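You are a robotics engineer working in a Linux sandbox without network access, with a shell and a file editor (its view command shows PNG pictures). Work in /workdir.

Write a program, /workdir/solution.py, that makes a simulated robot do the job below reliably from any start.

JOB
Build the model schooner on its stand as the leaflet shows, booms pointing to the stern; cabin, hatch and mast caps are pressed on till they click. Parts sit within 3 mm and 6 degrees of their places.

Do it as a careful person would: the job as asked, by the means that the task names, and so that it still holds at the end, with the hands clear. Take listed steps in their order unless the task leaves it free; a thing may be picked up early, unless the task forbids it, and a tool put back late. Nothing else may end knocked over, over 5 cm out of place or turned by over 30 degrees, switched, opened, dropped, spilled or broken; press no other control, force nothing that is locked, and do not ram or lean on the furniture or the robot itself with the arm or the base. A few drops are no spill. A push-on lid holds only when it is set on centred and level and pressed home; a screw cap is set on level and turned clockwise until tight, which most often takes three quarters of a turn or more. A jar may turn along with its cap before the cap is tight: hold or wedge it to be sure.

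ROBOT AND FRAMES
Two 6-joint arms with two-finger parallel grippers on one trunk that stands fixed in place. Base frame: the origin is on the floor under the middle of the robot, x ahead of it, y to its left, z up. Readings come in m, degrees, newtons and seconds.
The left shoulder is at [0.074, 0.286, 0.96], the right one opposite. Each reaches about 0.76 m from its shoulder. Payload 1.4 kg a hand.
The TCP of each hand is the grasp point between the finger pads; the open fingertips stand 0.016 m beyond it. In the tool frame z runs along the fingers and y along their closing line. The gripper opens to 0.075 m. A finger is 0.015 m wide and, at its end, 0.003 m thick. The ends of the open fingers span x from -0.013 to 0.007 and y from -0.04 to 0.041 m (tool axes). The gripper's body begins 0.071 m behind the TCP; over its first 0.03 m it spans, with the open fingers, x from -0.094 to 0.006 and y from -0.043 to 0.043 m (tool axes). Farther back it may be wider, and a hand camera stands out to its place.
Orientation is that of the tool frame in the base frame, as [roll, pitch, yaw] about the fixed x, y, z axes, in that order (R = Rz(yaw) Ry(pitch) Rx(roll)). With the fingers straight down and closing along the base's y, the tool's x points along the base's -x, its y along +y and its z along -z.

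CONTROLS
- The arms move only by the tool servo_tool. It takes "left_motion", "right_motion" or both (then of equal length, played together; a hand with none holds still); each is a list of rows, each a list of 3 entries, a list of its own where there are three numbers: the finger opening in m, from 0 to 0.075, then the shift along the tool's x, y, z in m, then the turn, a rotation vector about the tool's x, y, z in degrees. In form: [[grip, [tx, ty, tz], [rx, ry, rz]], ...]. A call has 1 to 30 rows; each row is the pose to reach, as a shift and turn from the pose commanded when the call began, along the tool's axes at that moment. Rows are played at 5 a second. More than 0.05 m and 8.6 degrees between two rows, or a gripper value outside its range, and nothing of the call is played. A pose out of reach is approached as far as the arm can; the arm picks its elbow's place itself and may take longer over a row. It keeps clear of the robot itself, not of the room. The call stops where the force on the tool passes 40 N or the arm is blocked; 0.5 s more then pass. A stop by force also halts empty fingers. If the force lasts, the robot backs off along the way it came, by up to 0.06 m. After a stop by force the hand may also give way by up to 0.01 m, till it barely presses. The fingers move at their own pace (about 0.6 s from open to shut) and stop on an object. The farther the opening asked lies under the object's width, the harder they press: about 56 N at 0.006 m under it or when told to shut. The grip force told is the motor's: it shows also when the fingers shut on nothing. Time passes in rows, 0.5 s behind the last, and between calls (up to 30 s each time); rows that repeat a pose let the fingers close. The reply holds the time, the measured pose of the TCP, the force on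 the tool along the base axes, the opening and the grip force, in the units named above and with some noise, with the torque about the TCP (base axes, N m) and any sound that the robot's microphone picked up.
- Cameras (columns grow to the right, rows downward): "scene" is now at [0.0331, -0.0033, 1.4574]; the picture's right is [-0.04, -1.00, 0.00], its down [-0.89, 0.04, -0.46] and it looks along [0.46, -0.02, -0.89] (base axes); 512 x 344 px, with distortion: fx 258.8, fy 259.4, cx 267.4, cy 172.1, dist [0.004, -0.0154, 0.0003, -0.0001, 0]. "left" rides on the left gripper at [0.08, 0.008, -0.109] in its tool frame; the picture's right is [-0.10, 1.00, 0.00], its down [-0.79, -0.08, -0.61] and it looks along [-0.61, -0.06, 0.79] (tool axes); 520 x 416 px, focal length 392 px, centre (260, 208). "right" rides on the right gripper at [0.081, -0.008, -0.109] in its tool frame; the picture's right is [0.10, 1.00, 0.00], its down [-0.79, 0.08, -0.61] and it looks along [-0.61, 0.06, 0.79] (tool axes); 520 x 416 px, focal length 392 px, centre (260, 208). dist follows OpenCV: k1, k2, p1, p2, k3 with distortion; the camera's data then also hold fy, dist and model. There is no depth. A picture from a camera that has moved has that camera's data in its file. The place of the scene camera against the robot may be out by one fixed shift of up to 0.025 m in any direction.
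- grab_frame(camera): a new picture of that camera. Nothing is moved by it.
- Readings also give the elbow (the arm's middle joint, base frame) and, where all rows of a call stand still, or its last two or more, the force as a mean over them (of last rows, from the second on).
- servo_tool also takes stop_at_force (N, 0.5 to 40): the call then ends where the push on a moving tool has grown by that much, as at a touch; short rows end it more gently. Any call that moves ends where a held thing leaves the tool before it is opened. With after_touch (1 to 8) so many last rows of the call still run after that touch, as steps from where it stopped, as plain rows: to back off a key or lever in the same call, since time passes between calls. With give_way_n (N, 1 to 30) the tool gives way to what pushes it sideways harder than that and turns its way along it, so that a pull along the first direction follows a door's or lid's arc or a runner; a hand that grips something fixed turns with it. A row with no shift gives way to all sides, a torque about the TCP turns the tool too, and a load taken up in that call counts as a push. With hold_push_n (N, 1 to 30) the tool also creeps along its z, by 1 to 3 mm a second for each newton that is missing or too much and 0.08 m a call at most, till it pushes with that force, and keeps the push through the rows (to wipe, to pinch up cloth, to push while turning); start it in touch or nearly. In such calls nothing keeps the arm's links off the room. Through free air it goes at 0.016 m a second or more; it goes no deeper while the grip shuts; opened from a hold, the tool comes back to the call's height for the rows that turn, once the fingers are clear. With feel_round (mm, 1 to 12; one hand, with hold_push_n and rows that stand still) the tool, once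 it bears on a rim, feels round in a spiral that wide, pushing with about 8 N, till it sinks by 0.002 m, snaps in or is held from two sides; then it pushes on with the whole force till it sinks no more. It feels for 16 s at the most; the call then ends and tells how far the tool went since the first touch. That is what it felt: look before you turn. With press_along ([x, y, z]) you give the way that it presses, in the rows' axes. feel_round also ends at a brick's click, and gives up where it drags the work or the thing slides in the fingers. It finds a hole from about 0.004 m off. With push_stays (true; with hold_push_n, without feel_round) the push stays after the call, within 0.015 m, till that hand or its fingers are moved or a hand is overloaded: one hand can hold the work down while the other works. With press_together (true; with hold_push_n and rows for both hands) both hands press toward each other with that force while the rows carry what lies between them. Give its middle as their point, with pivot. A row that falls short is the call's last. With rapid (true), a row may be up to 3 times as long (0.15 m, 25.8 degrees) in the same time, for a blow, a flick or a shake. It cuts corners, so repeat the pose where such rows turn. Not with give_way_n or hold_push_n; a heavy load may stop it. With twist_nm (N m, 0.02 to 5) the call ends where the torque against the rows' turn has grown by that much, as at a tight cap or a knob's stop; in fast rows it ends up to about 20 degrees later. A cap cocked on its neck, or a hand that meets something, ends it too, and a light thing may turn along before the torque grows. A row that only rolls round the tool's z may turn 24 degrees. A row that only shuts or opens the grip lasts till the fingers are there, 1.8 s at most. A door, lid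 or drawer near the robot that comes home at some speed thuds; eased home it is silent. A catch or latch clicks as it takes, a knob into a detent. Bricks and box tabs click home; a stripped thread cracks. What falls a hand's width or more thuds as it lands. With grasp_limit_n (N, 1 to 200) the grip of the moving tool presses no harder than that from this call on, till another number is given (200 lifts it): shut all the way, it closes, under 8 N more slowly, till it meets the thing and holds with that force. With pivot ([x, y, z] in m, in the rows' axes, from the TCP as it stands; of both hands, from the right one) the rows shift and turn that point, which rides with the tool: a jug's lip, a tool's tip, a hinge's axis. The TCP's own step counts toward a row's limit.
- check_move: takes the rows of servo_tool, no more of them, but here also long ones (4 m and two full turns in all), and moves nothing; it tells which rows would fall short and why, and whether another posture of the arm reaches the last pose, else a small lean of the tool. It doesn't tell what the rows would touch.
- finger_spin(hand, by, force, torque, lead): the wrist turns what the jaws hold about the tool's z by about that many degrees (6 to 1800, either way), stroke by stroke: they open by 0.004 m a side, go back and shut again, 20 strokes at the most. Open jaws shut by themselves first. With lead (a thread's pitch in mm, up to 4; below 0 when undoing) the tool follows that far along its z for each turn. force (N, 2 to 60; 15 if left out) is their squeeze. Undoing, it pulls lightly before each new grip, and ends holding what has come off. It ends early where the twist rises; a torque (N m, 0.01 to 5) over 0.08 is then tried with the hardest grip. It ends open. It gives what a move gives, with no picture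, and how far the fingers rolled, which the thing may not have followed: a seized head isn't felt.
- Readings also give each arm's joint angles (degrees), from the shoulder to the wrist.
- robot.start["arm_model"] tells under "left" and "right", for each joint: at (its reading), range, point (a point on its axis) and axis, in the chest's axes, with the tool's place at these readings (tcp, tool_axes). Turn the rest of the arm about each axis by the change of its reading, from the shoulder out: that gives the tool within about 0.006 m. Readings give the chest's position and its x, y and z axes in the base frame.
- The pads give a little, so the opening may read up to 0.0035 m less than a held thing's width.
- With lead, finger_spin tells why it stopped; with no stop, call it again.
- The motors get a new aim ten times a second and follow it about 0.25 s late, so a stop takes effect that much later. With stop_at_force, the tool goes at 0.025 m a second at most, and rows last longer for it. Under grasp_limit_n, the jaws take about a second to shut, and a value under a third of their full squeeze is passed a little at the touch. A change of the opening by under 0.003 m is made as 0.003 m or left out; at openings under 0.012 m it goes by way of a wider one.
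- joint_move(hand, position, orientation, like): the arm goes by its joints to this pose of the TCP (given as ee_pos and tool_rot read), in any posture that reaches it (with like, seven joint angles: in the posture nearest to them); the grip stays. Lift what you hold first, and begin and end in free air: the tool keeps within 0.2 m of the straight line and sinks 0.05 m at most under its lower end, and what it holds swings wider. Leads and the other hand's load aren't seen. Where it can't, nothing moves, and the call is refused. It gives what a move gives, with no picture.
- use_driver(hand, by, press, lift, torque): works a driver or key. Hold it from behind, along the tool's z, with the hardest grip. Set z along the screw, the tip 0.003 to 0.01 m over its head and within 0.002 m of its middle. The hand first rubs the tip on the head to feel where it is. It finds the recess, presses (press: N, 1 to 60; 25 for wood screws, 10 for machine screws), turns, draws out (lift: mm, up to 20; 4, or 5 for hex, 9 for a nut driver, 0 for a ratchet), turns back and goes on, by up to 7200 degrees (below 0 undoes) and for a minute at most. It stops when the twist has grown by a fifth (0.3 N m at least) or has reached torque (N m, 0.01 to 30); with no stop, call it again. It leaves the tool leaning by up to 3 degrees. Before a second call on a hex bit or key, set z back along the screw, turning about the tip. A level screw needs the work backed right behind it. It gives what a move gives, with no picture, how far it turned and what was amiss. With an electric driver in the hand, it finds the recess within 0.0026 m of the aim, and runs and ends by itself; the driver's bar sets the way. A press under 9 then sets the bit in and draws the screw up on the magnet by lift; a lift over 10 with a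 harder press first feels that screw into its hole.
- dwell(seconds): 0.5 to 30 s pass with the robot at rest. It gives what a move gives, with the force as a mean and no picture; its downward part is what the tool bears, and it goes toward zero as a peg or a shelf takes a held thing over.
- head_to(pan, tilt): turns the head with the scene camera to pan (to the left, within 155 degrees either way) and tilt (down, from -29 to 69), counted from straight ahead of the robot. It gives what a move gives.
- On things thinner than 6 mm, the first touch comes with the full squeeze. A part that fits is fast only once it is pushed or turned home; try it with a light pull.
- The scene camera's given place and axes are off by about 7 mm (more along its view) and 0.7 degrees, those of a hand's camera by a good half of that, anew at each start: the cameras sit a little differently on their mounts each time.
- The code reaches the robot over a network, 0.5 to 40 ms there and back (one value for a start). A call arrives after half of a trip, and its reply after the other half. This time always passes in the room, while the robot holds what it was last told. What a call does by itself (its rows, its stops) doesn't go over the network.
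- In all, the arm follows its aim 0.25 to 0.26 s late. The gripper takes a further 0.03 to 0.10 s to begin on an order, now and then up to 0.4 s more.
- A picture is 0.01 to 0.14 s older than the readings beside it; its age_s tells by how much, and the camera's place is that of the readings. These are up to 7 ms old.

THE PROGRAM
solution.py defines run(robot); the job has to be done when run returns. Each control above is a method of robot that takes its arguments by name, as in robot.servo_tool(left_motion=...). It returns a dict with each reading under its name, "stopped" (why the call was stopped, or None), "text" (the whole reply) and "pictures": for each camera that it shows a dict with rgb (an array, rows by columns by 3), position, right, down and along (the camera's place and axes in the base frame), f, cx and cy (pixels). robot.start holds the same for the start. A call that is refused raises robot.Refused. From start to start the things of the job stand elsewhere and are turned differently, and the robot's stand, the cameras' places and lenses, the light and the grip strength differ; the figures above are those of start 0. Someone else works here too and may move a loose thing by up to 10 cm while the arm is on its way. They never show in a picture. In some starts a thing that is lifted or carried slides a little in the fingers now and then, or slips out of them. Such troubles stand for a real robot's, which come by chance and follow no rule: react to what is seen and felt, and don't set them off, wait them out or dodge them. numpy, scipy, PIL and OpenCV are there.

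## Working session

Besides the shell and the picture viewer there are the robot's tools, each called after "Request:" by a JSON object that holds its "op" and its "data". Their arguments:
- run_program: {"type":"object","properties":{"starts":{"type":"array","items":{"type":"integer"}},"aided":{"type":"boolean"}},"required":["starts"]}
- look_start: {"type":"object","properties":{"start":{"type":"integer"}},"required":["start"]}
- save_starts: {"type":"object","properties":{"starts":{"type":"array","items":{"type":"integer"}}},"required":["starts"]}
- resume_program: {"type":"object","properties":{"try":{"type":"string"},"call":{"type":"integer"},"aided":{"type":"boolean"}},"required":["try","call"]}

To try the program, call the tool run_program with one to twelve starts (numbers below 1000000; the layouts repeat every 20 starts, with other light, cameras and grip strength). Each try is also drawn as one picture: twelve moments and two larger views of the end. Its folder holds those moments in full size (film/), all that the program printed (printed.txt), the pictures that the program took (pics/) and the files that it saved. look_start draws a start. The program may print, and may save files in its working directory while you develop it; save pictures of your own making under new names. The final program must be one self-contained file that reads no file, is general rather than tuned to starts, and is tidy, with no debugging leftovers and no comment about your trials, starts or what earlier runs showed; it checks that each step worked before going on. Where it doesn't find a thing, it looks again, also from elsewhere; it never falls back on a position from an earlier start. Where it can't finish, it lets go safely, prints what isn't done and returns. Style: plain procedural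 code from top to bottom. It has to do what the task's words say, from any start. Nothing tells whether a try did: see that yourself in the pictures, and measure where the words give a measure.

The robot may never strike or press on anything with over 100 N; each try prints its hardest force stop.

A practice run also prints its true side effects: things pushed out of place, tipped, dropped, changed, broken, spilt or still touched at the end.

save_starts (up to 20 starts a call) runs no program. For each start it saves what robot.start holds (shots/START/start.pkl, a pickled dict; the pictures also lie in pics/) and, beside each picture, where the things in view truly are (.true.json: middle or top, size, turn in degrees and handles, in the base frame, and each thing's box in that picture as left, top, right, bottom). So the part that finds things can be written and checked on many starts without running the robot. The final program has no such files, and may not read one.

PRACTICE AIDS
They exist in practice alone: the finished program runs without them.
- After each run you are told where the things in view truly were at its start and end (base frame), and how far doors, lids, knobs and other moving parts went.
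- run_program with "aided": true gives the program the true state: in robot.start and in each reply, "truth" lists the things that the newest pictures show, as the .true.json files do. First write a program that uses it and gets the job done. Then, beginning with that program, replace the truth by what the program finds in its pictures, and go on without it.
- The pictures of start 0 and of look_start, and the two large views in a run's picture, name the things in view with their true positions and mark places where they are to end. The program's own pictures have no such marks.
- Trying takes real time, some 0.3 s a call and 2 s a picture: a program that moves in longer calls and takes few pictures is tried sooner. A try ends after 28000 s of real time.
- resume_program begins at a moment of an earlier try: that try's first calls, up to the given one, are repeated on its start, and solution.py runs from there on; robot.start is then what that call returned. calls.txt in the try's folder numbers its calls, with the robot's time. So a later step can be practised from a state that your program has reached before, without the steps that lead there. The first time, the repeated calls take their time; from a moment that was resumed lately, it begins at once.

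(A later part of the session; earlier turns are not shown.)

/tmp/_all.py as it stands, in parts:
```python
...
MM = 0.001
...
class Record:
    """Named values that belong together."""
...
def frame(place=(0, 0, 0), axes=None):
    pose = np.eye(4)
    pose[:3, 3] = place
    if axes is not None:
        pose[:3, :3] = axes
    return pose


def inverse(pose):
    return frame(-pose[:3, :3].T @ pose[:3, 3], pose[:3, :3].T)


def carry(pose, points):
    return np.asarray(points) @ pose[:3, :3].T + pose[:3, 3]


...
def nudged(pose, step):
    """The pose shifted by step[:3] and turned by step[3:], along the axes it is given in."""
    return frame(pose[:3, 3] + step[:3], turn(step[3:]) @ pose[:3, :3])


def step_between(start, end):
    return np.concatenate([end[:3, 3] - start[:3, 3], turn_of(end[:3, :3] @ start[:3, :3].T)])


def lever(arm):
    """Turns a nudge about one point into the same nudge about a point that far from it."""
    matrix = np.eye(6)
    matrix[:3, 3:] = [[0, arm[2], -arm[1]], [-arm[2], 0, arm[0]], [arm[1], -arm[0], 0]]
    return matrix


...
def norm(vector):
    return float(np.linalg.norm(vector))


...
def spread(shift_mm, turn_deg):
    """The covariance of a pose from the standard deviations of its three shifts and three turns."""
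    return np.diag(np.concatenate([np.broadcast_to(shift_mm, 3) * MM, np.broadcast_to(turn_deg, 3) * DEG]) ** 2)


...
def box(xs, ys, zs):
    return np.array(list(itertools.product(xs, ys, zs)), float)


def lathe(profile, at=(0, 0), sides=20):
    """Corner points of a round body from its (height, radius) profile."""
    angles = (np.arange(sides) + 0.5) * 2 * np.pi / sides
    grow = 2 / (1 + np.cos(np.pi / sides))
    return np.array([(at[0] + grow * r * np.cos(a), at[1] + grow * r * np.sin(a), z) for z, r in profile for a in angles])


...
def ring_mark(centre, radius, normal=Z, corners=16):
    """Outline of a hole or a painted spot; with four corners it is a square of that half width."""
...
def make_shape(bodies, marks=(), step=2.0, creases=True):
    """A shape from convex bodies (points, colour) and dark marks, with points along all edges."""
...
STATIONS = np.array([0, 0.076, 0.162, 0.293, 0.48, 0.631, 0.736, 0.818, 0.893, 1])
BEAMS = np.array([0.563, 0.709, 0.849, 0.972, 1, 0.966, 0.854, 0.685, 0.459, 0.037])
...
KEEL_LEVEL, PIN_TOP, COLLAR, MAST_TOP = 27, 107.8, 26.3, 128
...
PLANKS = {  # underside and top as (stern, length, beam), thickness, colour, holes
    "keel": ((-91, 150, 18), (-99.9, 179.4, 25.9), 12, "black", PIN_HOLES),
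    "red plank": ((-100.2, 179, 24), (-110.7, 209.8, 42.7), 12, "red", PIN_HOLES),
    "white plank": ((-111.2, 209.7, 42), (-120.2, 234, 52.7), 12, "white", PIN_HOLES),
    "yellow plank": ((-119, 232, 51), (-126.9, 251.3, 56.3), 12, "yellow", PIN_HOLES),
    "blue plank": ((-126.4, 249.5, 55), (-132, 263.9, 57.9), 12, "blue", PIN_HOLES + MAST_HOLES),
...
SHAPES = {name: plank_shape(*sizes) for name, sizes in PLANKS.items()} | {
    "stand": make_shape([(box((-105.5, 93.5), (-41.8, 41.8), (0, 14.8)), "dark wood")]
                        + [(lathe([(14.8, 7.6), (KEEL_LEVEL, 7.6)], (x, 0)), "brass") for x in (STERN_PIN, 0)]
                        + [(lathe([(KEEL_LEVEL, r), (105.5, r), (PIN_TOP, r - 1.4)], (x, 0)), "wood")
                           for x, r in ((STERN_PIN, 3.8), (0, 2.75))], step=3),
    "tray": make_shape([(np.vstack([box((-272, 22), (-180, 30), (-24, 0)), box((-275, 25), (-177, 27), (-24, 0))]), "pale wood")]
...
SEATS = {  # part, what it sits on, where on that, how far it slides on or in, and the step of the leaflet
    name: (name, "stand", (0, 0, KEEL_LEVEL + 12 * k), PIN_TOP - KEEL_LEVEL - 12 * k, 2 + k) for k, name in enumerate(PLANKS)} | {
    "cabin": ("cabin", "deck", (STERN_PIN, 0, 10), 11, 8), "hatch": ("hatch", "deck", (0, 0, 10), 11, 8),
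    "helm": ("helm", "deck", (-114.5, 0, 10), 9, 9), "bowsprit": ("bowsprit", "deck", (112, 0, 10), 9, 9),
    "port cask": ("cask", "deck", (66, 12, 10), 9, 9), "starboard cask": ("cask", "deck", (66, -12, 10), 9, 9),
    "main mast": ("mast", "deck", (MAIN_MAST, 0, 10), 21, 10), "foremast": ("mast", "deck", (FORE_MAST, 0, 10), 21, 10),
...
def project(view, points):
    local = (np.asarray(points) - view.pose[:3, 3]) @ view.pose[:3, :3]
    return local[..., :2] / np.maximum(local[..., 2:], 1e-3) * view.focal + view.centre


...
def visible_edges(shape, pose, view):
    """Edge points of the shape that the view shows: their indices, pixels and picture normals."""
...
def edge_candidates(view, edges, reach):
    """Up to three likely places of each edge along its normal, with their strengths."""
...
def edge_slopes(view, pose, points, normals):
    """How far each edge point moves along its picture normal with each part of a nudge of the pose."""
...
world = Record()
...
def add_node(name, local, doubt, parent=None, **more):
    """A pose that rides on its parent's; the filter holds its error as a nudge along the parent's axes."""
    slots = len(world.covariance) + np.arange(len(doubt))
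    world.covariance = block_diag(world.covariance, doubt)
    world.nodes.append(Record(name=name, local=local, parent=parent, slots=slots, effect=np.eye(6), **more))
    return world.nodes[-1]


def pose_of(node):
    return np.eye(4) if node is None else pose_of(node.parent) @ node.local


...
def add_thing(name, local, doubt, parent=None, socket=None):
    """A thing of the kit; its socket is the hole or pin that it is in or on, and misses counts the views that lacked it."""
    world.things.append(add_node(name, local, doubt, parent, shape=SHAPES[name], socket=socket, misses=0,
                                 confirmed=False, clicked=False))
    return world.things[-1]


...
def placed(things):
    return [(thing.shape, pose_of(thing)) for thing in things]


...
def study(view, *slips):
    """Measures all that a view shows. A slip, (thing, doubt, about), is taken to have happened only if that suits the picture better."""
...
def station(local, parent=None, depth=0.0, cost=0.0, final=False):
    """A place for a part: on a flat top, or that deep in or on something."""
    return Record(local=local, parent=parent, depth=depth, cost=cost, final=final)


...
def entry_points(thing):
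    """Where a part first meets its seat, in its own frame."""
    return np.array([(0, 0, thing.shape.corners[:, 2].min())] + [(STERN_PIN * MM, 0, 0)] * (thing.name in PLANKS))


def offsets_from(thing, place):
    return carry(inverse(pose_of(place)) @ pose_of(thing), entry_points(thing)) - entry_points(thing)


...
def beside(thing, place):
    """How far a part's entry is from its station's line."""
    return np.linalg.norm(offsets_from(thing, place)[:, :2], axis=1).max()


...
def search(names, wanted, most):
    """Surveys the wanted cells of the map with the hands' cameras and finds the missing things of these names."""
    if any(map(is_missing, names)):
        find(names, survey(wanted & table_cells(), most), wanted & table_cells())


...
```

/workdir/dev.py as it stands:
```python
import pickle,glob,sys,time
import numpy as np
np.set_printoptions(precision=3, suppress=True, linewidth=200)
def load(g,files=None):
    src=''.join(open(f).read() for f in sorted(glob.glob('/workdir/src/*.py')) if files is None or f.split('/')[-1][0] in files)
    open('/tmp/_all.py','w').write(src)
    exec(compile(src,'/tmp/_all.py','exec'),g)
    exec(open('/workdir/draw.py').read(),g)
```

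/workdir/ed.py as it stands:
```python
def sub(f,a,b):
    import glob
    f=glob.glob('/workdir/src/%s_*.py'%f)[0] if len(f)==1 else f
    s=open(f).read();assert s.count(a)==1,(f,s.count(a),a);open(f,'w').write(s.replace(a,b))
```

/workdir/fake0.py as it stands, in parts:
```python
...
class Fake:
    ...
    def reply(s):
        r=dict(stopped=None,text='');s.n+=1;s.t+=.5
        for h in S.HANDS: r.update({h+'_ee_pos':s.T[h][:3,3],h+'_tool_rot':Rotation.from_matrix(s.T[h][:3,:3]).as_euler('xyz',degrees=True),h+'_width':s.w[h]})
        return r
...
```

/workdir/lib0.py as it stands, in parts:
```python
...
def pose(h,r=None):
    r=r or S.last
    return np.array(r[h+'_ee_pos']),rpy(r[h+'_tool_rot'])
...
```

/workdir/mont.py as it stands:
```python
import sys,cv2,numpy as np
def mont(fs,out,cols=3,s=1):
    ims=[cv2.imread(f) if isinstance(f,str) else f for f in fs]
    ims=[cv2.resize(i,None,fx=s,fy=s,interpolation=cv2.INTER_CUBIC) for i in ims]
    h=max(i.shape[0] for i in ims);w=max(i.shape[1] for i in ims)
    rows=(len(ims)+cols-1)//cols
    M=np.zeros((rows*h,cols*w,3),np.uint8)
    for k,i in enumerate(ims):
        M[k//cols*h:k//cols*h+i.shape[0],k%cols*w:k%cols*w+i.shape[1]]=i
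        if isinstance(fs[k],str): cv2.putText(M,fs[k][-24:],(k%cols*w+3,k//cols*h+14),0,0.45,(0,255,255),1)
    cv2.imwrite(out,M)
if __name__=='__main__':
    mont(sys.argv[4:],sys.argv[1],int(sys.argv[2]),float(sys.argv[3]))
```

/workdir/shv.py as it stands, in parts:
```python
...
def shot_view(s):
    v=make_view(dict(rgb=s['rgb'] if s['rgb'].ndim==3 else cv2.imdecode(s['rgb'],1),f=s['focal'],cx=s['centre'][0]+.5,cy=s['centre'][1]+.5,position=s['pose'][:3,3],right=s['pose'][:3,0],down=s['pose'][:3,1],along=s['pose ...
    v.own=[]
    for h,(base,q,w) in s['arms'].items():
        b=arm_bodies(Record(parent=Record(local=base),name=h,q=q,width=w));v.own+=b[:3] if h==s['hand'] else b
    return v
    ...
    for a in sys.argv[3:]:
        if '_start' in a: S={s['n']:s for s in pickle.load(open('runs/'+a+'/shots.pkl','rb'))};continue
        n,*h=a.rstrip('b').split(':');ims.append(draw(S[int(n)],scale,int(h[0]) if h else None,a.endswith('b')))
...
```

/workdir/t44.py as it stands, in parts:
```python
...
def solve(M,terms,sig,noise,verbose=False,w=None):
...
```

```bash
cd /workdir; cat > bun2.py <<'E'
"""per-picture bundle over logged shots: global shape parameters, free pose for each rigid group"""
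import sys;sys.argv,ARG=sys.argv[:1],sys.argv[1:]
from shv import *
import shv;globals().update({k:v for k,v in vars(shv).items() if not k.startswith('__')})
from scipy.spatial import cKDTree
import re,os
def oval(x,y,z,rx,ry,c,n=Z):
    p,n=ring_mark((0,0,0),1,n,c);return p*(rx,ry,1)+(x,y,z),n
def B_plank(name):
    u,t,th,col,holes=PLANKS[name]
    def f(p):
        b=np.r_[p[6:10],1,p[10:15]]
        out=[(s+a*l,side*w*bm/2,z) for a,w in zip(STATIONS,b) for side in(-1,1) for (s,l,bm),z in((p[:3],0),(p[3:6],th))]
        return make_shape([(np.array(out),col)],[oval(p[15+3*k],h[1],th,p[16+3*k],p[17+3*k],h[3]) for k,h in enumerate(holes)],step=4)
    return f,[*u,*t,*BEAMS[:4],*BEAMS[5:]]+[v for h in holes for v in(h[0],h[2],h[2])],[2]*6+[.03]*9+[.01,1,1,.01,1,1]+[1]*(3*len(holes)-6)
def B_stand(p):
    x0,x1,W,H,cr,ch,r1,r2,top,c,sp,cx=p
    return make_shape([(box((x0,x1),(-W,W),(0,H)),'a')]+[(lathe([(H,cr),(ch,cr)],(x,0)),'b') for x in(sp,0)]+[(lathe([(ch,r),(top-c,r),(top,r-cx)],(x,0)),'c') for x,r in((sp,r1),(0,r2))],step=3)
M={n:B_plank(n) for n in PLANKS};M['stand']=(B_stand,[-105.5,93.5,41.8,14.8,7.6,27,3.8,2.75,107.8,2.3,-72,1.4],[2]*10+[.01,1])
def B_house(p,ports=()):
    L,W,H,l,w,h,hr=p
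    return make_shape([(box((-l/2,l/2),(-w/2,w/2),(0,h)),'a'),(box((-L/2,L/2),(-W/2,W/2),(h,H)),'b' if ports else 'a')],[ring_mark((x,s*w/2,8.5),2.4,s*Y) for x in ports for s in(1,-1)]+[ring_mark((0,0,0),hr,-Z)])
M['cabin']=(lambda p:B_house(p,(-8,8)),[37.8,33.5,17.8,35.8,31.7,15.3,3.7],[.02,1,1,1,1,1,1]);M['hatch']=(B_house,[27.5,31.3,12.8,25.5,29.5,11,2.9],[1,.02,1,1,1,1,1])
P={k:np.array(m[1],float) for k,m in M.items()};P0={k:v.copy() for k,v in P.items()}
shots=[]
for d in sorted(glob.glob('runs/015_*')):
    S=pickle.load(open(d+'/shots.pkl','rb'));last={}
    for s in S:
        if s['hand']=='scene' or s['what'].startswith('insp'):continue
        if s['hand'] in last and norm(step_between(last[s['hand']],s['pose'])[:3])<.03:continue
        last[s['hand']]=s['pose'];s['run']=d;shots.append(s)
print(len(shots));level=KEEL_LEVEL
def groups(s):
    st=[p for n,p,_ in s['things'] if n=='stand'];G=[];ship=[]
    for i,(n,p,_) in enumerate(s['things']):
        if n not in M:continue
        if st and (n=='stand' or n in PLANKS and norm(step_between(st[0]@frame(Z*SEATS[n][2][2]*MM),p)[:3])<.001): ship.append((i,n))
        else: G.append(Record(members=[(i,n)],pose=p,guess=p,ship=False))
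    if ship: G.append(Record(members=ship,pose=st[0],guess=st[0],ship=True))
    return [g for g in G if norm(g.pose[:3,3]-s['pose'][:3,3])<.4]
for it in range(3):
    SH={k:M[k][0](P[k]) for k in M};off={};n=1;D={}
    for k in M:
        off[k]=n;n+=len(P[k]);sh=SH[k];D[k]=[]
        for i in range(len(P[k])):
            e=.0008 if M[k][2][i]==.03 else .03
            q=P[k].copy();q[i]+=e;s2=M[k][0](q);key=lambda s:np.hstack([s.points/MM,3*(s.first+s.second)])
            j=cKDTree(key(s2)).query(key(sh))[1];d=s2.points[j]-sh.points;d-=(d*sh.tangents).sum(1)[:,None]*sh.tangents
            d[np.linalg.norm(d,axis=1)>.08*MM]=0;D[k].append(d/e)
        D[k]=np.array(D[k])
    H=np.zeros((n,n));g=np.zeros(n);sup={k:[] for k in M}
    for s in shots:
        v=shot_view(s);s.setdefault('G',None);s['G']=s['G'] or groups(s)
        for G in s['G']:
            data=[]
            for i,k in G.members:
                loc=frame(Z*(SEATS[k][2][2]-KEEL_LEVEL+level)*MM) if G.ship and k!='stand' else np.eye(4)
                v.blockers=v.own+[(SHAPES[a],p) for j,(a,p,_) in enumerate(s['things']) if j!=i]
                e=visible_edges(SH[k],G.pose@loc,v)
                if e.weights.sum()>8:data.append((k,loc,e,*edge_candidates(v,e,5 if it==0 else 3)))
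            if sum(d[2].weights.sum() for d in data)<40:continue
            pr=np.linalg.inv(spread(3,1.5))
            for width in ((3,2,1.4,1,1) if it==0 else (1.2,.9,.8)):
                J=[];r=[];w=[];K=[]
                for k,loc,e,pl,st in data:
                    pts=carry(loc,SH[k].points[e.index]);gaps=pl-((project(v,carry(G.pose,pts))-e.pixels)*e.normals).sum(1)[:,None]
                    votes=st/(1+(gaps/width)**2)**2;pick=votes.argmax(1);rows=np.arange(len(pick))
                    j=edge_slopes(v,G.pose,pts,e.normals);J.append(j);r.append(gaps[rows,pick]);w.append(votes[rows,pick]*e.weights)
                    kk=np.zeros((len(pick),n));kk[:,off[k]:off[k]+len(P[k])]=((D[k][:,e.index]@G.pose[:3,:3].T)*j[:,:3]).sum(2).T
                    if loc[2,3]: kk[:,0]=j[:,:3]@G.pose[:3,2]*MM
                    K.append(kk)
                ws=w;J,r,w,K=map(np.concatenate,(J,r,w,K))
                A=J.T@(J*w[:,None])+pr;b=J.T@(w*r)+pr@step_between(G.pose,G.guess);G.pose=nudged(G.pose,np.linalg.solve(A,b))
            for d,ww in zip(data,ws): sup[d[0]].append(ww.sum()/d[2].weights.sum())
            B=J.T@(K*w[:,None]);H+=K.T@(K*w[:,None])-B.T@np.linalg.solve(A,B);g+=K.T@(w*r)-B.T@np.linalg.solve(A,b)
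    H/=30;g/=30;H[0,0]+=1
    for k in M:
        ix=off[k]+np.arange(len(P[k]));w=1/np.array(M[k][2])**2;H[ix,ix]+=w;g[ix]+=w*(P0[k]-P[k])
    x=np.linalg.solve(H,g)*1.5;level+=x[0]
    for k in M: P[k]+=x[off[k]:off[k]+len(P[k])]
    print(it,'level',round(level,2),{k[:4]:round(np.mean(v),3) for k,v in sup.items()},flush=True)
for k in M: print(k,P[k].round(3).tolist())
E
export OMP_NUM_THREADS=1 OPENBLAS_NUM_THREADS=1; time python bun2.py 2>&1 | sed 's/np.float64//g' | tail -20
```

```text
1190
0 level 26.73 {'keel': (0.536), 'red ': (0.655), 'whit': (0.631), 'yell': (0.58), 'blue': (0.695), 'deck': (0.727), 'stan': (0.693), 'cabi': (0.663), 'hatc': (0.604)}
1 level 26.73 {'keel': (0.531), 'red ': (0.666), 'whit': (0.619), 'yell': (0.561), 'blue': (0.702), 'deck': (0.737), 'stan': (0.667), 'cabi': (0.647), 'hatc': (0.596)}
2 level 26.73 {'keel': (0.53), 'red ': (0.663), 'whit': (0.624), 'yell': (0.573), 'blue': (0.7), 'deck': (0.74), 'stan': (0.666), 'cabi': (0.647), 'hatc': (0.621)}
keel [-90.965, 150.608, 17.579, -99.998, 179.912, 26.087, 0.571, 0.731, 0.871, 0.958, 0.965, 0.865, 0.696, 0.454, 0.034, -72.0, 3.972, 4.15, 0.0, 3.035, 3.141]
red plank [-100.545, 179.464, 25.992, -111.005, 209.782, 42.901, 0.556, 0.705, 0.841, 0.958, 0.973, 0.864, 0.694, 0.455, 0.024, -72.0, 3.841, 3.951, 0.0, 2.868, 2.94]
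white plank [-111.557, 209.886, 43.153, -120.408, 234.071, 52.734, 0.558, 0.71, 0.847, 0.961, 0.967, 0.857, 0.69, 0.458, 0.033, -72.0, 3.832, 3.963, 0.0, 3.1, 3.132]
yellow plank [-119.763, 232.443, 50.873, -127.099, 250.872, 55.918, 0.558, 0.711, 0.847, 0.962, 0.968, 0.855, 0.687, 0.458, 0.032, -72.0, 3.825, 3.769, -0.0, 2.868, 2.879]
blue plank [-126.667, 249.394, 54.899, -132.47, 264.456, 58.698, 0.555, 0.713, 0.85, 0.964, 0.965, 0.852, 0.685, 0.46, 0.037, -72.0, 3.669, 3.696, 0.0, 2.748, 2.819, -36.022, 3.879, 4.072, 40.169, 3.912, 3.986]
deck [-132.388, 264.204, 58.78, -133.733, 267.818, 59.001, 0.555, 0.713, 0.849, 0.962, 0.965, 0.854, 0.688, 0.465, 0.042, -72.0, 3.876, 3.969, 0.0, 2.972, 2.978, -35.989, 3.9, 3.908, 39.937, 3.821, 3.845, -114.738, 2.751, 2.735, 65.96, 2.405, 2.445, 65.96, 2.449, 2.471, 90.948, 2.698, 2.73, 111.96, 2.693, 2.753]
stand [-105.074, 93.351, 41.74, 14.44, 7.655, 26.985, 3.789, 2.757, 106.675, 1.696, -72.0, 1.368]
cabin [37.799, 33.511, 17.511, 35.676, 31.83, 15.335, 3.899]
hatch [27.431, 31.3, 12.476, 25.18, 29.076, 12.121, 3.157]
real	0m43.757s
user	0m43.378s
sys	0m0.354s
```

```bash
cd /workdir; cp -r src src_v2; python - <<'E'
from ed import sub
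sub('b','BEAMS = np.array([0.563, 0.709, 0.849, 0.972, 1, 0.966, 0.854, 0.685, 0.459, 0.037])','BEAMS = np.array([0.557, 0.712, 0.849, 0.962, 1, 0.967, 0.856, 0.689, 0.459, 0.034])')
sub('b','''((-91, 150, 18), (-99.9, 179.4, 25.9), 12''','''((-91, 150.6, 17.6), (-100, 179.7, 26.1), 12''')
sub('b','''((-100.2, 179, 24), (-110.7, 209.8, 42.7), 12''','''((-100.5, 179.5, 26), (-111, 209.8, 42.9), 12''')
sub('b','''((-111.2, 209.7, 42), (-120.2, 234, 52.7), 12''','''((-111.5, 209.9, 43.1), (-120.4, 234, 52.7), 12''')
sub('b','''((-119, 232, 51), (-126.9, 251.3, 56.3), 12''','''((-119.9, 232.6, 51.5), (-127.1, 251.1, 56.2), 12''')
sub('b','''((-126.4, 249.5, 55), (-132, 263.9, 57.9), 12''','''((-126.8, 249.8, 55.3), (-132.3, 264.2, 58.4), 12''')
sub('b','''((-131.5, 262.5, 58.3), (-133.8, 268.3, 58.9), 10''','''((-132.3, 264.1, 58.6), (-133.8, 268, 59), 10''')
sub('b','box((-105.5, 93.5), (-41.8, 41.8), (0, 14.8))','box((-105.2, 93.4), (-41.8, 41.8), (0, 14.5))')
sub('b','[(14.8, 7.6), (KEEL','[(14.5, 7.6), (KEEL')
sub('b','(105.5, r), (PIN_TOP','(105.3, r), (PIN_TOP')
sub('b','= 27, 107.8, 26.3','= 27, 107.2, 26.3')
sub('f','''world.clicks += "click" in str(reply.get("heard"))''','''world.clicks += any(sound in str(reply.get("heard")) for sound in ("click", "snap"))''')
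E
cat > ev2.py <<'E'
"""fresh two-view estimates at moments when the part had entered (true offset ~0)"""
import sys;sys.argv,ARG=sys.argv[:1],sys.argv[1:]
import shv,re;G=vars(shv);globals().update({k:v for k,v in G.items() if not k.startswith('__')})
cases=[]
for d in sorted(glob.glob('runs/015_*')):
    S={s['n']:s for s in pickle.load(open(d+'/shots.pkl','rb'))};peck=False;ns=[]
    for l in open(d+'/printed.txt'):
        if ' peck ' in l: peck=True;ns=[]
        m=re.search(r'#(\d+) ',l)
        if m: ns.append(int(m[1]))
        m=re.match(r'\s*\d+\s+seen \[(.*)\]',l)
        if m and peck:
            v=np.array(m[1].split(),float);peck=False
            if v[2::3].max()<-4.5: cases.append((d[-3:],[S[n] for n in ns],v))
def run_case(shots,cam=(1.5,.4),part=(1,1),stand=1,others=True,rounds=1):
    vars(world).update(covariance=np.zeros((0,0)),nodes=[],things=[],arms={},fitted={})
    s=shots[-1];T=s['things'];st=add_thing('stand',[p for n,p,_ in T if n=='stand'][0],spread((stand,stand,.1),(.05,.05,.3*stand)));deck=None
    for n,p,m in T:
        if n=='stand':continue
        loc=inverse(st.local)@p
        if m: th=add_thing(n,p,spread(*part))
        elif loc[2,3]>.02 and abs(loc[1,3])<.02 and abs(loc[0,3])<.13:
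            t=add_thing(n,loc,spread(.15,.1),st);deck=t if n=='deck' else deck
        elif others: add_thing(n,p,spread(1,.5))
    if th.name in PLANKS: place=station(frame(np.array(SEATS[th.name][2])*MM),st,SEATS[th.name][3]*MM)
    else: place=min((station(frame(np.array(v[2])*MM),deck,v[3]*MM) for v in SEATS.values() if v[0]==th.name),key=lambda p:beside(th,p))
    def aim(view,without=()):
        view.pose=pose_of(view.camera);view.blockers=view.own+placed(t for t in world.things if t not in without);return view
    G['aim_view']=aim
    for s in shots*rounds:
        v=shot_view(s);v.camera=add_node('camera',s['pose'],spread(*cam),casts=[]);study(aim(v))
    return offsets_from(th,place).ravel()*1000-[0,0,place.depth*1000]*len(entry_points(th))
def evaluate(label,show=False,**kw):
    R=[(c[0],c[1][-1]['thing'],c[2],run_case(c[1],**kw),len(c[1])) for c in cases]
    for nm,sel in(('planks',lambda r:r[1] in PLANKS),('small',lambda r:r[1] not in PLANKS)):
        for k in (2,3) if show else (3,):
            a=np.array([r[k][:2] for r in R if sel(r) and r[4]==2]);print(label if k==3 else 'logged',nm,len(a),'median',np.median(a,0).round(2),'p50/80/95',np.percentile(np.linalg.norm(a,axis=1),(50,80,95)).round(2),end=' | ')
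    print(flush=True);return R
if __name__=='__main__':
    print([c[0]+c[1][-1]['thing'][:3] for c in cases if len(c[1])==1])
    evaluate('fresh',True);evaluate('noothers',others=False);evaluate('wide',cam=(3,1),part=(2,2),stand=2);evaluate('tight',cam=(.5,.15),part=(.4,.4),stand=.4)
E
export OMP_NUM_THREADS=1 OPENBLAS_NUM_THREADS=1; time python ev2.py
```

```text
['142hat']
logged planks 78 median [ 0.4 -0.4] p50/80/95 [0.85 2.02 3.2 ] | fresh planks 78 median [ 0.09 -0.4 ] p50/80/95 [0.71 1.12 2.  ] | logged small 38 median [ 0.2 -0.1] p50/80/95 [1.09 1.47 4.3 ] | fresh small 38 median [0.13 0.12] p50/80/95 [0.8  1.39 1.72] | 
noothers planks 78 median [ 0.01 -0.25] p50/80/95 [0.68 1.13 2.18] | noothers small 38 median [0.15 0.13] p50/80/95 [0.81 1.35 1.69] | 
wide planks 78 median [-0.06 -0.34] p50/80/95 [0.76 1.29 2.17] | wide small 38 median [0.07 0.13] p50/80/95 [0.9  1.43 1.89] | 
tight planks 78 median [ 0.2  -0.38] p50/80/95 [0.76 1.26 2.05] | tight small 38 median [0.09 0.15] p50/80/95 [1.05 1.54 4.16] | 
real	5m13.074s
user	5m12.014s
sys	0m0.984s
```

```bash
cd /workdir; cat > t50.py <<'E'
from ev2 import *
import ev2
def variant(scale,depth,rot):
    def evidence(fit,pose,noise):
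        v=G['_view'];ray=carry(pose,G['_shape'].centre)-v.pose[:3,3]
        noise=spread(.08,rot);noise[:3,:3]+=np.outer(ray,ray)*depth**2
        L=lever(pose[:3,3]-carry(pose,G['_shape'].centre));noise=L@noise@L.T
        I=fit.information*scale
        d=np.linalg.inv(np.eye(6)+I@noise);return d@I,d@(fit.pull*scale+I@step_between(pose,fit.pose))
    G['evidence']=evidence
m0=G['measure']
def m(view,thing): G['_view']=view;G['_shape']=thing.shape;return m0(view,thing)
G['measure']=m
for a in ev2.ARG:
    variant(*map(float,a.split(',')));R=evaluate(a,others=False)
print([(r[0],r[1][:3],c[1][0]['n'],r[3][:2].round(1).tolist()) for r,c in zip(R,cases) if norm(r[3][:2])>1.5])
E
export OMP_NUM_THREADS=1 OPENBLAS_NUM_THREADS=1; (python t50.py .3,0,.06 1,.006,.06 > /tmp/a.txt &  python t50.py 1,.006,.4 .3,.006,.2 > /tmp/b.txt; wait); cat /tmp/a.txt /tmp/b.txt
```

```text
.3,0,.06 planks 78 median [ 0.14 -0.34] p50/80/95 [0.67 1.   2.09] | .3,0,.06 small 38 median [0.12 0.12] p50/80/95 [0.77 1.23 1.64] | 
1,.006,.06 planks 78 median [ 0.02 -0.32] p50/80/95 [0.71 1.05 2.04] | 1,.006,.06 small 38 median [0.09 0.01] p50/80/95 [0.83 1.19 1.73] | 
[('140', 'red', 70, [-1.5, -0.4]), ('140', 'blu', 122, [0.4, -1.6]), ('140', 'dec', 154, [-0.2, -1.8]), ('140', 'dec', 162, [0.1, -2.1]), ('142', 'kee', 63, [1.3, -1.1]), ('142', 'hat', 184, [0.4, 1.7]), ('143', 'kee', 61, [2.1, 0.3]), ('143', 'hel', 273, [-1.2, -0.9]), ('147', 'bow', 275, [0.8, 1.5]), ('149', 'kee', 169, [-1.4, -1.5]), ('149', 'red', 211, [-5.4, 0.3]), ('149', 'red', 243, [-5.4, 0.5]), ('154', 'hel', 248, [-0.7, -10.2]), ('159', 'cas', 271, [-1.4, -1.0])]
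1,.006,.4 planks 78 median [ 0.01 -0.29] p50/80/95 [0.71 1.02 2.02] | 1,.006,.4 small 38 median [0.07 0.06] p50/80/95 [0.82 1.15 1.64] | 
.3,.006,.2 planks 78 median [ 0.13 -0.3 ] p50/80/95 [0.66 1.04 1.98] | .3,.006,.2 small 38 median [0.08 0.08] p50/80/95 [0.77 1.17 1.67] | 
[('140', 'red', 70, [-1.7, -0.6]), ('140', 'blu', 122, [0.5, -1.6]), ('140', 'dec', 154, [-0.4, -1.9]), ('140', 'dec', 162, [0.0, -2.1]), ('142', 'kee', 63, [1.5, -0.8]), ('142', 'hat', 184, [0.7, 1.7]), ('143', 'kee', 61, [1.9, 0.3]), ('143', 'hel', 273, [-1.3, -1.3]), ('147', 'bow', 275, [0.8, 1.4]), ('149', 'kee', 169, [-1.6, -1.7]), ('149', 'red', 211, [-5.7, 0.0]), ('149', 'red', 243, [-6.0, 0.1]), ('154', 'hel', 248, [-0.6, -9.9]), ('159', 'cas', 271, [-1.3, -0.9])]
```

```bash
cd /workdir; export OMP_NUM_THREADS=1 OPENBLAS_NUM_THREADS=1; python shv.py 1.0 4 015_start140 162 163 015_start143 61 62 015_start149 169 170 211 212
```

```text
(no output)
```

View /workdir/v/a.png

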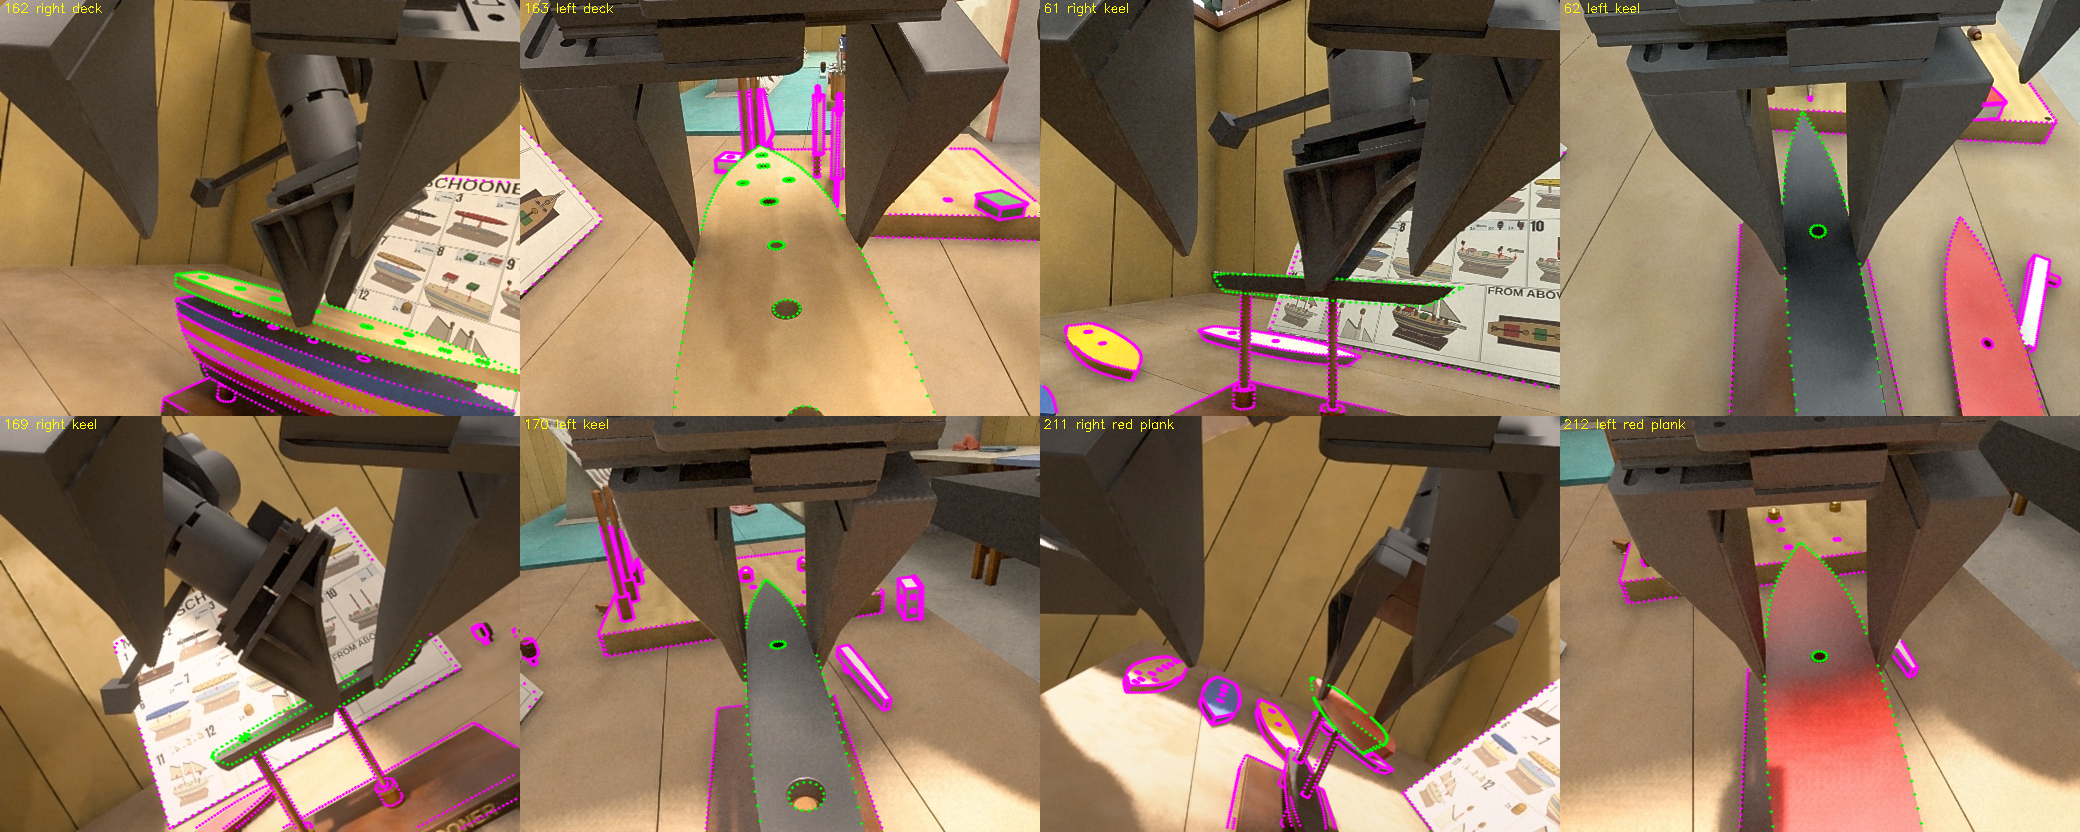

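```bash
cd /workdir; export OMP_NUM_THREADS=1 OPENBLAS_NUM_THREADS=1; for f in runs/015_*/printed.txt; do grep -B9 -E "missed the" $f | grep -E "legs|hover|width" | sed "s/^/${f:14:3} /" | cut -c1-75 | grep -B1 width | grep -v '^--' | paste - - | sed 's/  */ /g; s/ err[^\t]*//' | cut -c1-150; done;  python shv.py 4 6 015_start152 64:45 64:45b 67:45 68:45 68:45b 70:45b
```

```text
143 1536 helm left legs 2 value 9.8 width 10.8 tilt 20 to [442.3 251.9 836.	143 1544 #257 hover helm 0.45/0.74/67 s1 n1
143 1550 width 17.9 of 10.8 moved [-2.2 -0.2 -0.9]	143 1561 helm left legs 2 value 10.8 width 10.8 tilt 20 to [442.4 251.9 836
143 1567 #260 hover helm 0.48/0.77/67 s1 n1	143 1571 width 16.8 of 10.8 moved [-0.4 -0.6 -0. ]
147 296 helm right legs 1 value 3.6 width 10.8 tilt 9 to [ 545. -122.7 7	147 307 #41 hover helm BAD 0.03/0.04/72 s3 n4
147 311 width 0.0 of 10.8 moved [0.8 0.2 0.1]	147 654 red plank left legs 1 value 7.9 width 36.3 tilt 12 to [436.6 89. 
147 660 #88 hover red pl 0.59/0.86/48 s2 n5	147 670 width 29.0 of 36.3 moved [ 0.7 -0.4 1.2]
147 982 deck left legs 1 value 6.8 width 57.1 tilt 1 to [437.2 87.9 827.3	147 1001 #148 hover deck 0.61/0.88/80 s2 n1
147 1008 width 50.6 of 57.1 moved [-0.2 0.6 -0.2]	147 1021 deck left legs 1 value 7.8 width 57.1 tilt 0 to [437.2 87.9 827.3
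147 1030 #151 hover deck 0.60/0.90/81 s0 n1	147 1034 width 50.8 of 57.1 moved [-0.1 -0.4 -1.2]
152 415 helm right legs 1 value 4.3 width 10.8 tilt 5 to [ 539.4 -145.9 7	152 424 #64 hover helm 0.39/0.65/76 s0 n4
152 427 width 17.9 of 10.8 moved [-0.7 0.7 -1.5]	152 1793 helm left legs 2 value 9.7 width 10.8 tilt 15 to [460.5 125.6 837.
152 1806 #320 hover helm 0.35/0.58/71 s1 n3	152 1810 width 17.9 of 10.8 moved [-2.4 -0.5 -0.7]
152 1826 helm left legs 2 value 10.6 width 10.8 tilt 15 to [460.4 125.8 837	152 1838 #324 hover helm 0.39/0.63/71 s1 n3
152 1845 width 17.9 of 10.8 moved [ 1. -0.6 -0.9]	
154 1002 hatch right legs 1 value 4.3 width 31.3 tilt 7 to [405.3 25.2 837	154 1017 #174 hover hatch BAD 0.02/0.01/84 s0 n4
154 1021 width 0.0 of 31.3 moved [-0.5 0.5 -0.7]	154 1229 helm left legs 2 value 9.8 width 10.8 tilt 20 to [404.5 139.6 837.
154 1236 #215 hover helm 0.39/0.44/67 s1 n1	154 1245 width 16.8 of 10.8 moved [-0.8 0.4 -0.9]
156 1392 helm left legs 2 value 9.7 width 10.8 tilt 20 to [448.9 217.7 838.	156 1407 #230 hover helm 0.40/0.65/67 s1 n2
156 1411 width 0.0 of 10.8 moved [ 0.7 -0.1 0.8]	
159 561 cask right legs 1 value 5.6 width 13.7 tilt 44 to [327.1 154.6 747	159 580 #83 hover cask 0.46/0.69/30 s0 n4
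159 589 width 0.0 of 13.7 moved [-0.1 -0.3 -0. ]	
```

View /workdir/v/a.png

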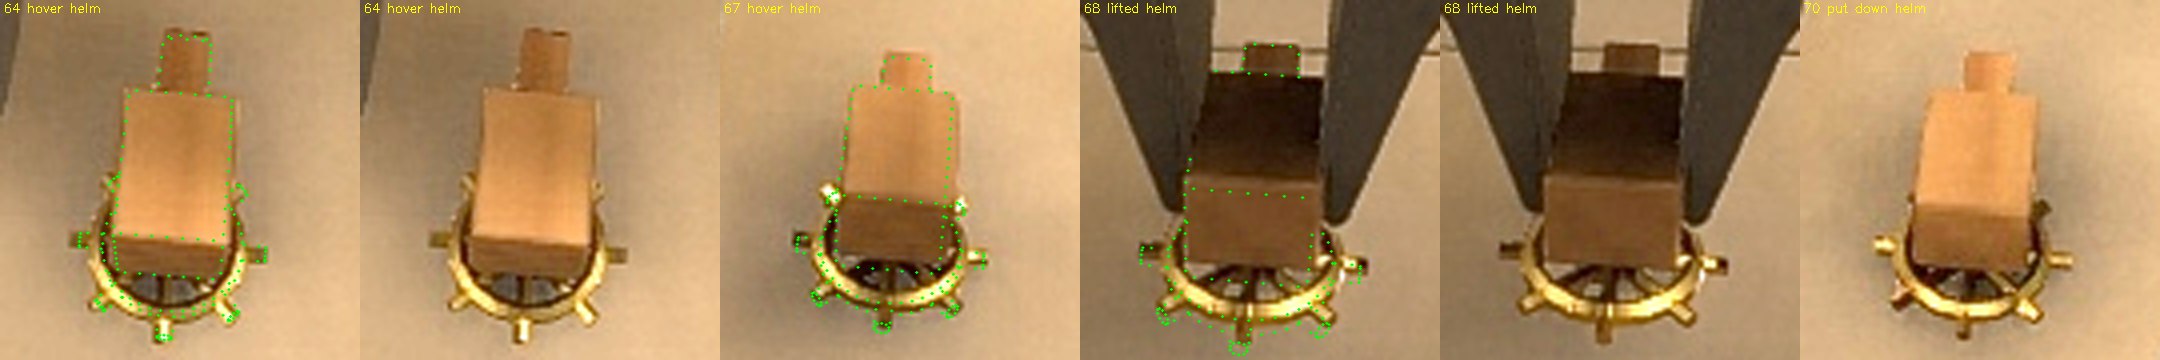

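```bash
cd /workdir; export OMP_NUM_THREADS=1 OPENBLAS_NUM_THREADS=1; awk '$1>=1247 && $1<=1400' runs/015_start154/printed.txt | grep -E "legs|width|seen|peck . 2|slipped|lifted|over" | cut -c1-90 | sed 's/  */ /g' | paste - - | head -24; python shv.py 2.5 6 015_start154 219:70 222:70 223:70 226:70 248:70 249:70  015_start143 265:70 268:70 269:70 273:70 274:70 280:70
```

```text
1257 slipped helm 0.42 0.66 [-1.4 -4.3 -0.1 0.1 0.1 22.2]	1257 helm left legs 2 value 10.9 width 10.8 tilt 20 to [404.5 139.6 837.4]
1264 #217 hover helm BAD 0.41/0.44/67 s1 n1 err [ 4 -5 0]	1266 #218 hover helm BAD 0.41/0.44/67 s2 n1 err [ 4 -5 0]
1270 width 10.9 of 10.8 moved [0.9 0.3 2.3]	1272 #219 lifted helm BAD 0.19/0.21/41 s4 n1 err [-1 -6 0]
1278 slipped stand 0.76 0.87 [ 4.1 -0.7 -0.1 -0. -0.1 0.4]	1278 slipped helm 0.42 0.68 [7.3 0.6 0.4 0.4 1.1 1.6]
1278 #220 over helm 0.43/0.68/64 s5 deck 0.72/0.99/52 s1 n7 err [ 6 -4 1]	1283 slipped stand 0.41 0.82 [-3.7 1.4 -0. -0. -0.1 -0.3]
1283 slipped helm 0.66 0.73 [ 0.4 0.1 -0. 0.2 3.2 0.3]	1283 seen [ 2.2 -0.1 7.8]
1289 slipped stand 0.83 0.88 [ 1.1 -0.3 0.1 0.1 0.1 -1.1]	1289 slipped helm 0.66 0.73 [ 0. 0. -0.2 -0. -4.5 -0.3]
1289 seen [ 2.7 -1.2 7.3]	1295 slipped stand 0.54 0.81 [-0.6 0.4 0. -0. -0.1 1.6]
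1295 slipped stand 0.77 0.89 [ 3.4 -0.6 0.1 0. -0.1 -0.1]	1295 seen [-0.6 -1.5 7. ]
1301 slipped stand 0.48 0.81 [-1.6 0.6 0. -0. -0.1 1.2]	1301 slipped stand 0.75 0.91 [ 1.5 -0.6 0. 0. -0. -1.1]
1301 seen [0.9 0. 5.9]	1307 peck 0 2.5 [-4.7 2. -1.1]
1307 slipped stand 0.54 0.79 [-0. 1.1 -0.1 0. -0. 1.5]	1307 slipped stand 0.73 0.81 [ 3. -1.4 0.2 0. 0.1 0.4]
1307 seen [-5.5 1.5 0.2]	1320 peck 1 2.5 [-3.8 3.3 -0.9]
1320 slipped stand 0.42 0.8 [-2.4 1.6 -0. -0. -0.3 -0.4]	1320 slipped stand 0.74 0.83 [ 2.8 -1.5 0.1 0. 0.1 0.3]
1320 seen [-4.3 3.1 0.3]	1332 peck 2 2.5 [-3.7 2.3 -0.2]
1332 slipped stand 0.44 0.78 [-1.2 1.1 0.2 -0.1 -0.2 0.6]	1332 slipped stand 0.74 0.82 [ 2.8 -1.4 0.1 0. 0.1 0.3]
1332 seen [-4.3 2.1 0.3]	1338 slipped stand 0.39 0.79 [-2.7 1.5 -0. 0.1 -0.3 -0.4]
1338 slipped stand 0.74 0.89 [ 4. -1. 0.1 0.1 -0.1 0.4]	1338 seen [1. 0.7 4.7]
1344 slipped stand 0.4 0.8 [-3.5 1.2 -0. 0. -0.1 -0.3]	1344 slipped stand 0.73 0.83 [ 0.4 -1. 0.1 -0. 0. -1.3]
1344 seen [-0.1 -0.5 6.9]	1350 peck 3 2.5 [-2.8 2.5 -0.9]
1350 slipped stand 0.54 0.78 [-0.2 0.8 -0.1 -0. 0. 1.5]	1350 slipped stand 0.71 0.83 [ 3.2 -1.6 0.2 0. 0.1 0.2]
1350 seen [-3.6 1.4 0.1]	1363 peck 4 2.5 [-4.8 2.9 -1. ]
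1363 slipped stand 0.44 0.8 [-1.5 1.4 0.2 -0.2 -0.1 0.7]	1363 slipped stand 0.63 0.81 [ 3.1 -1.7 -0. -0. 0.2 0.1]
1363 seen [-5.3 3.2 0.2]	1373 peck 5 2.5 [-3. 2.5 -0.1]
```

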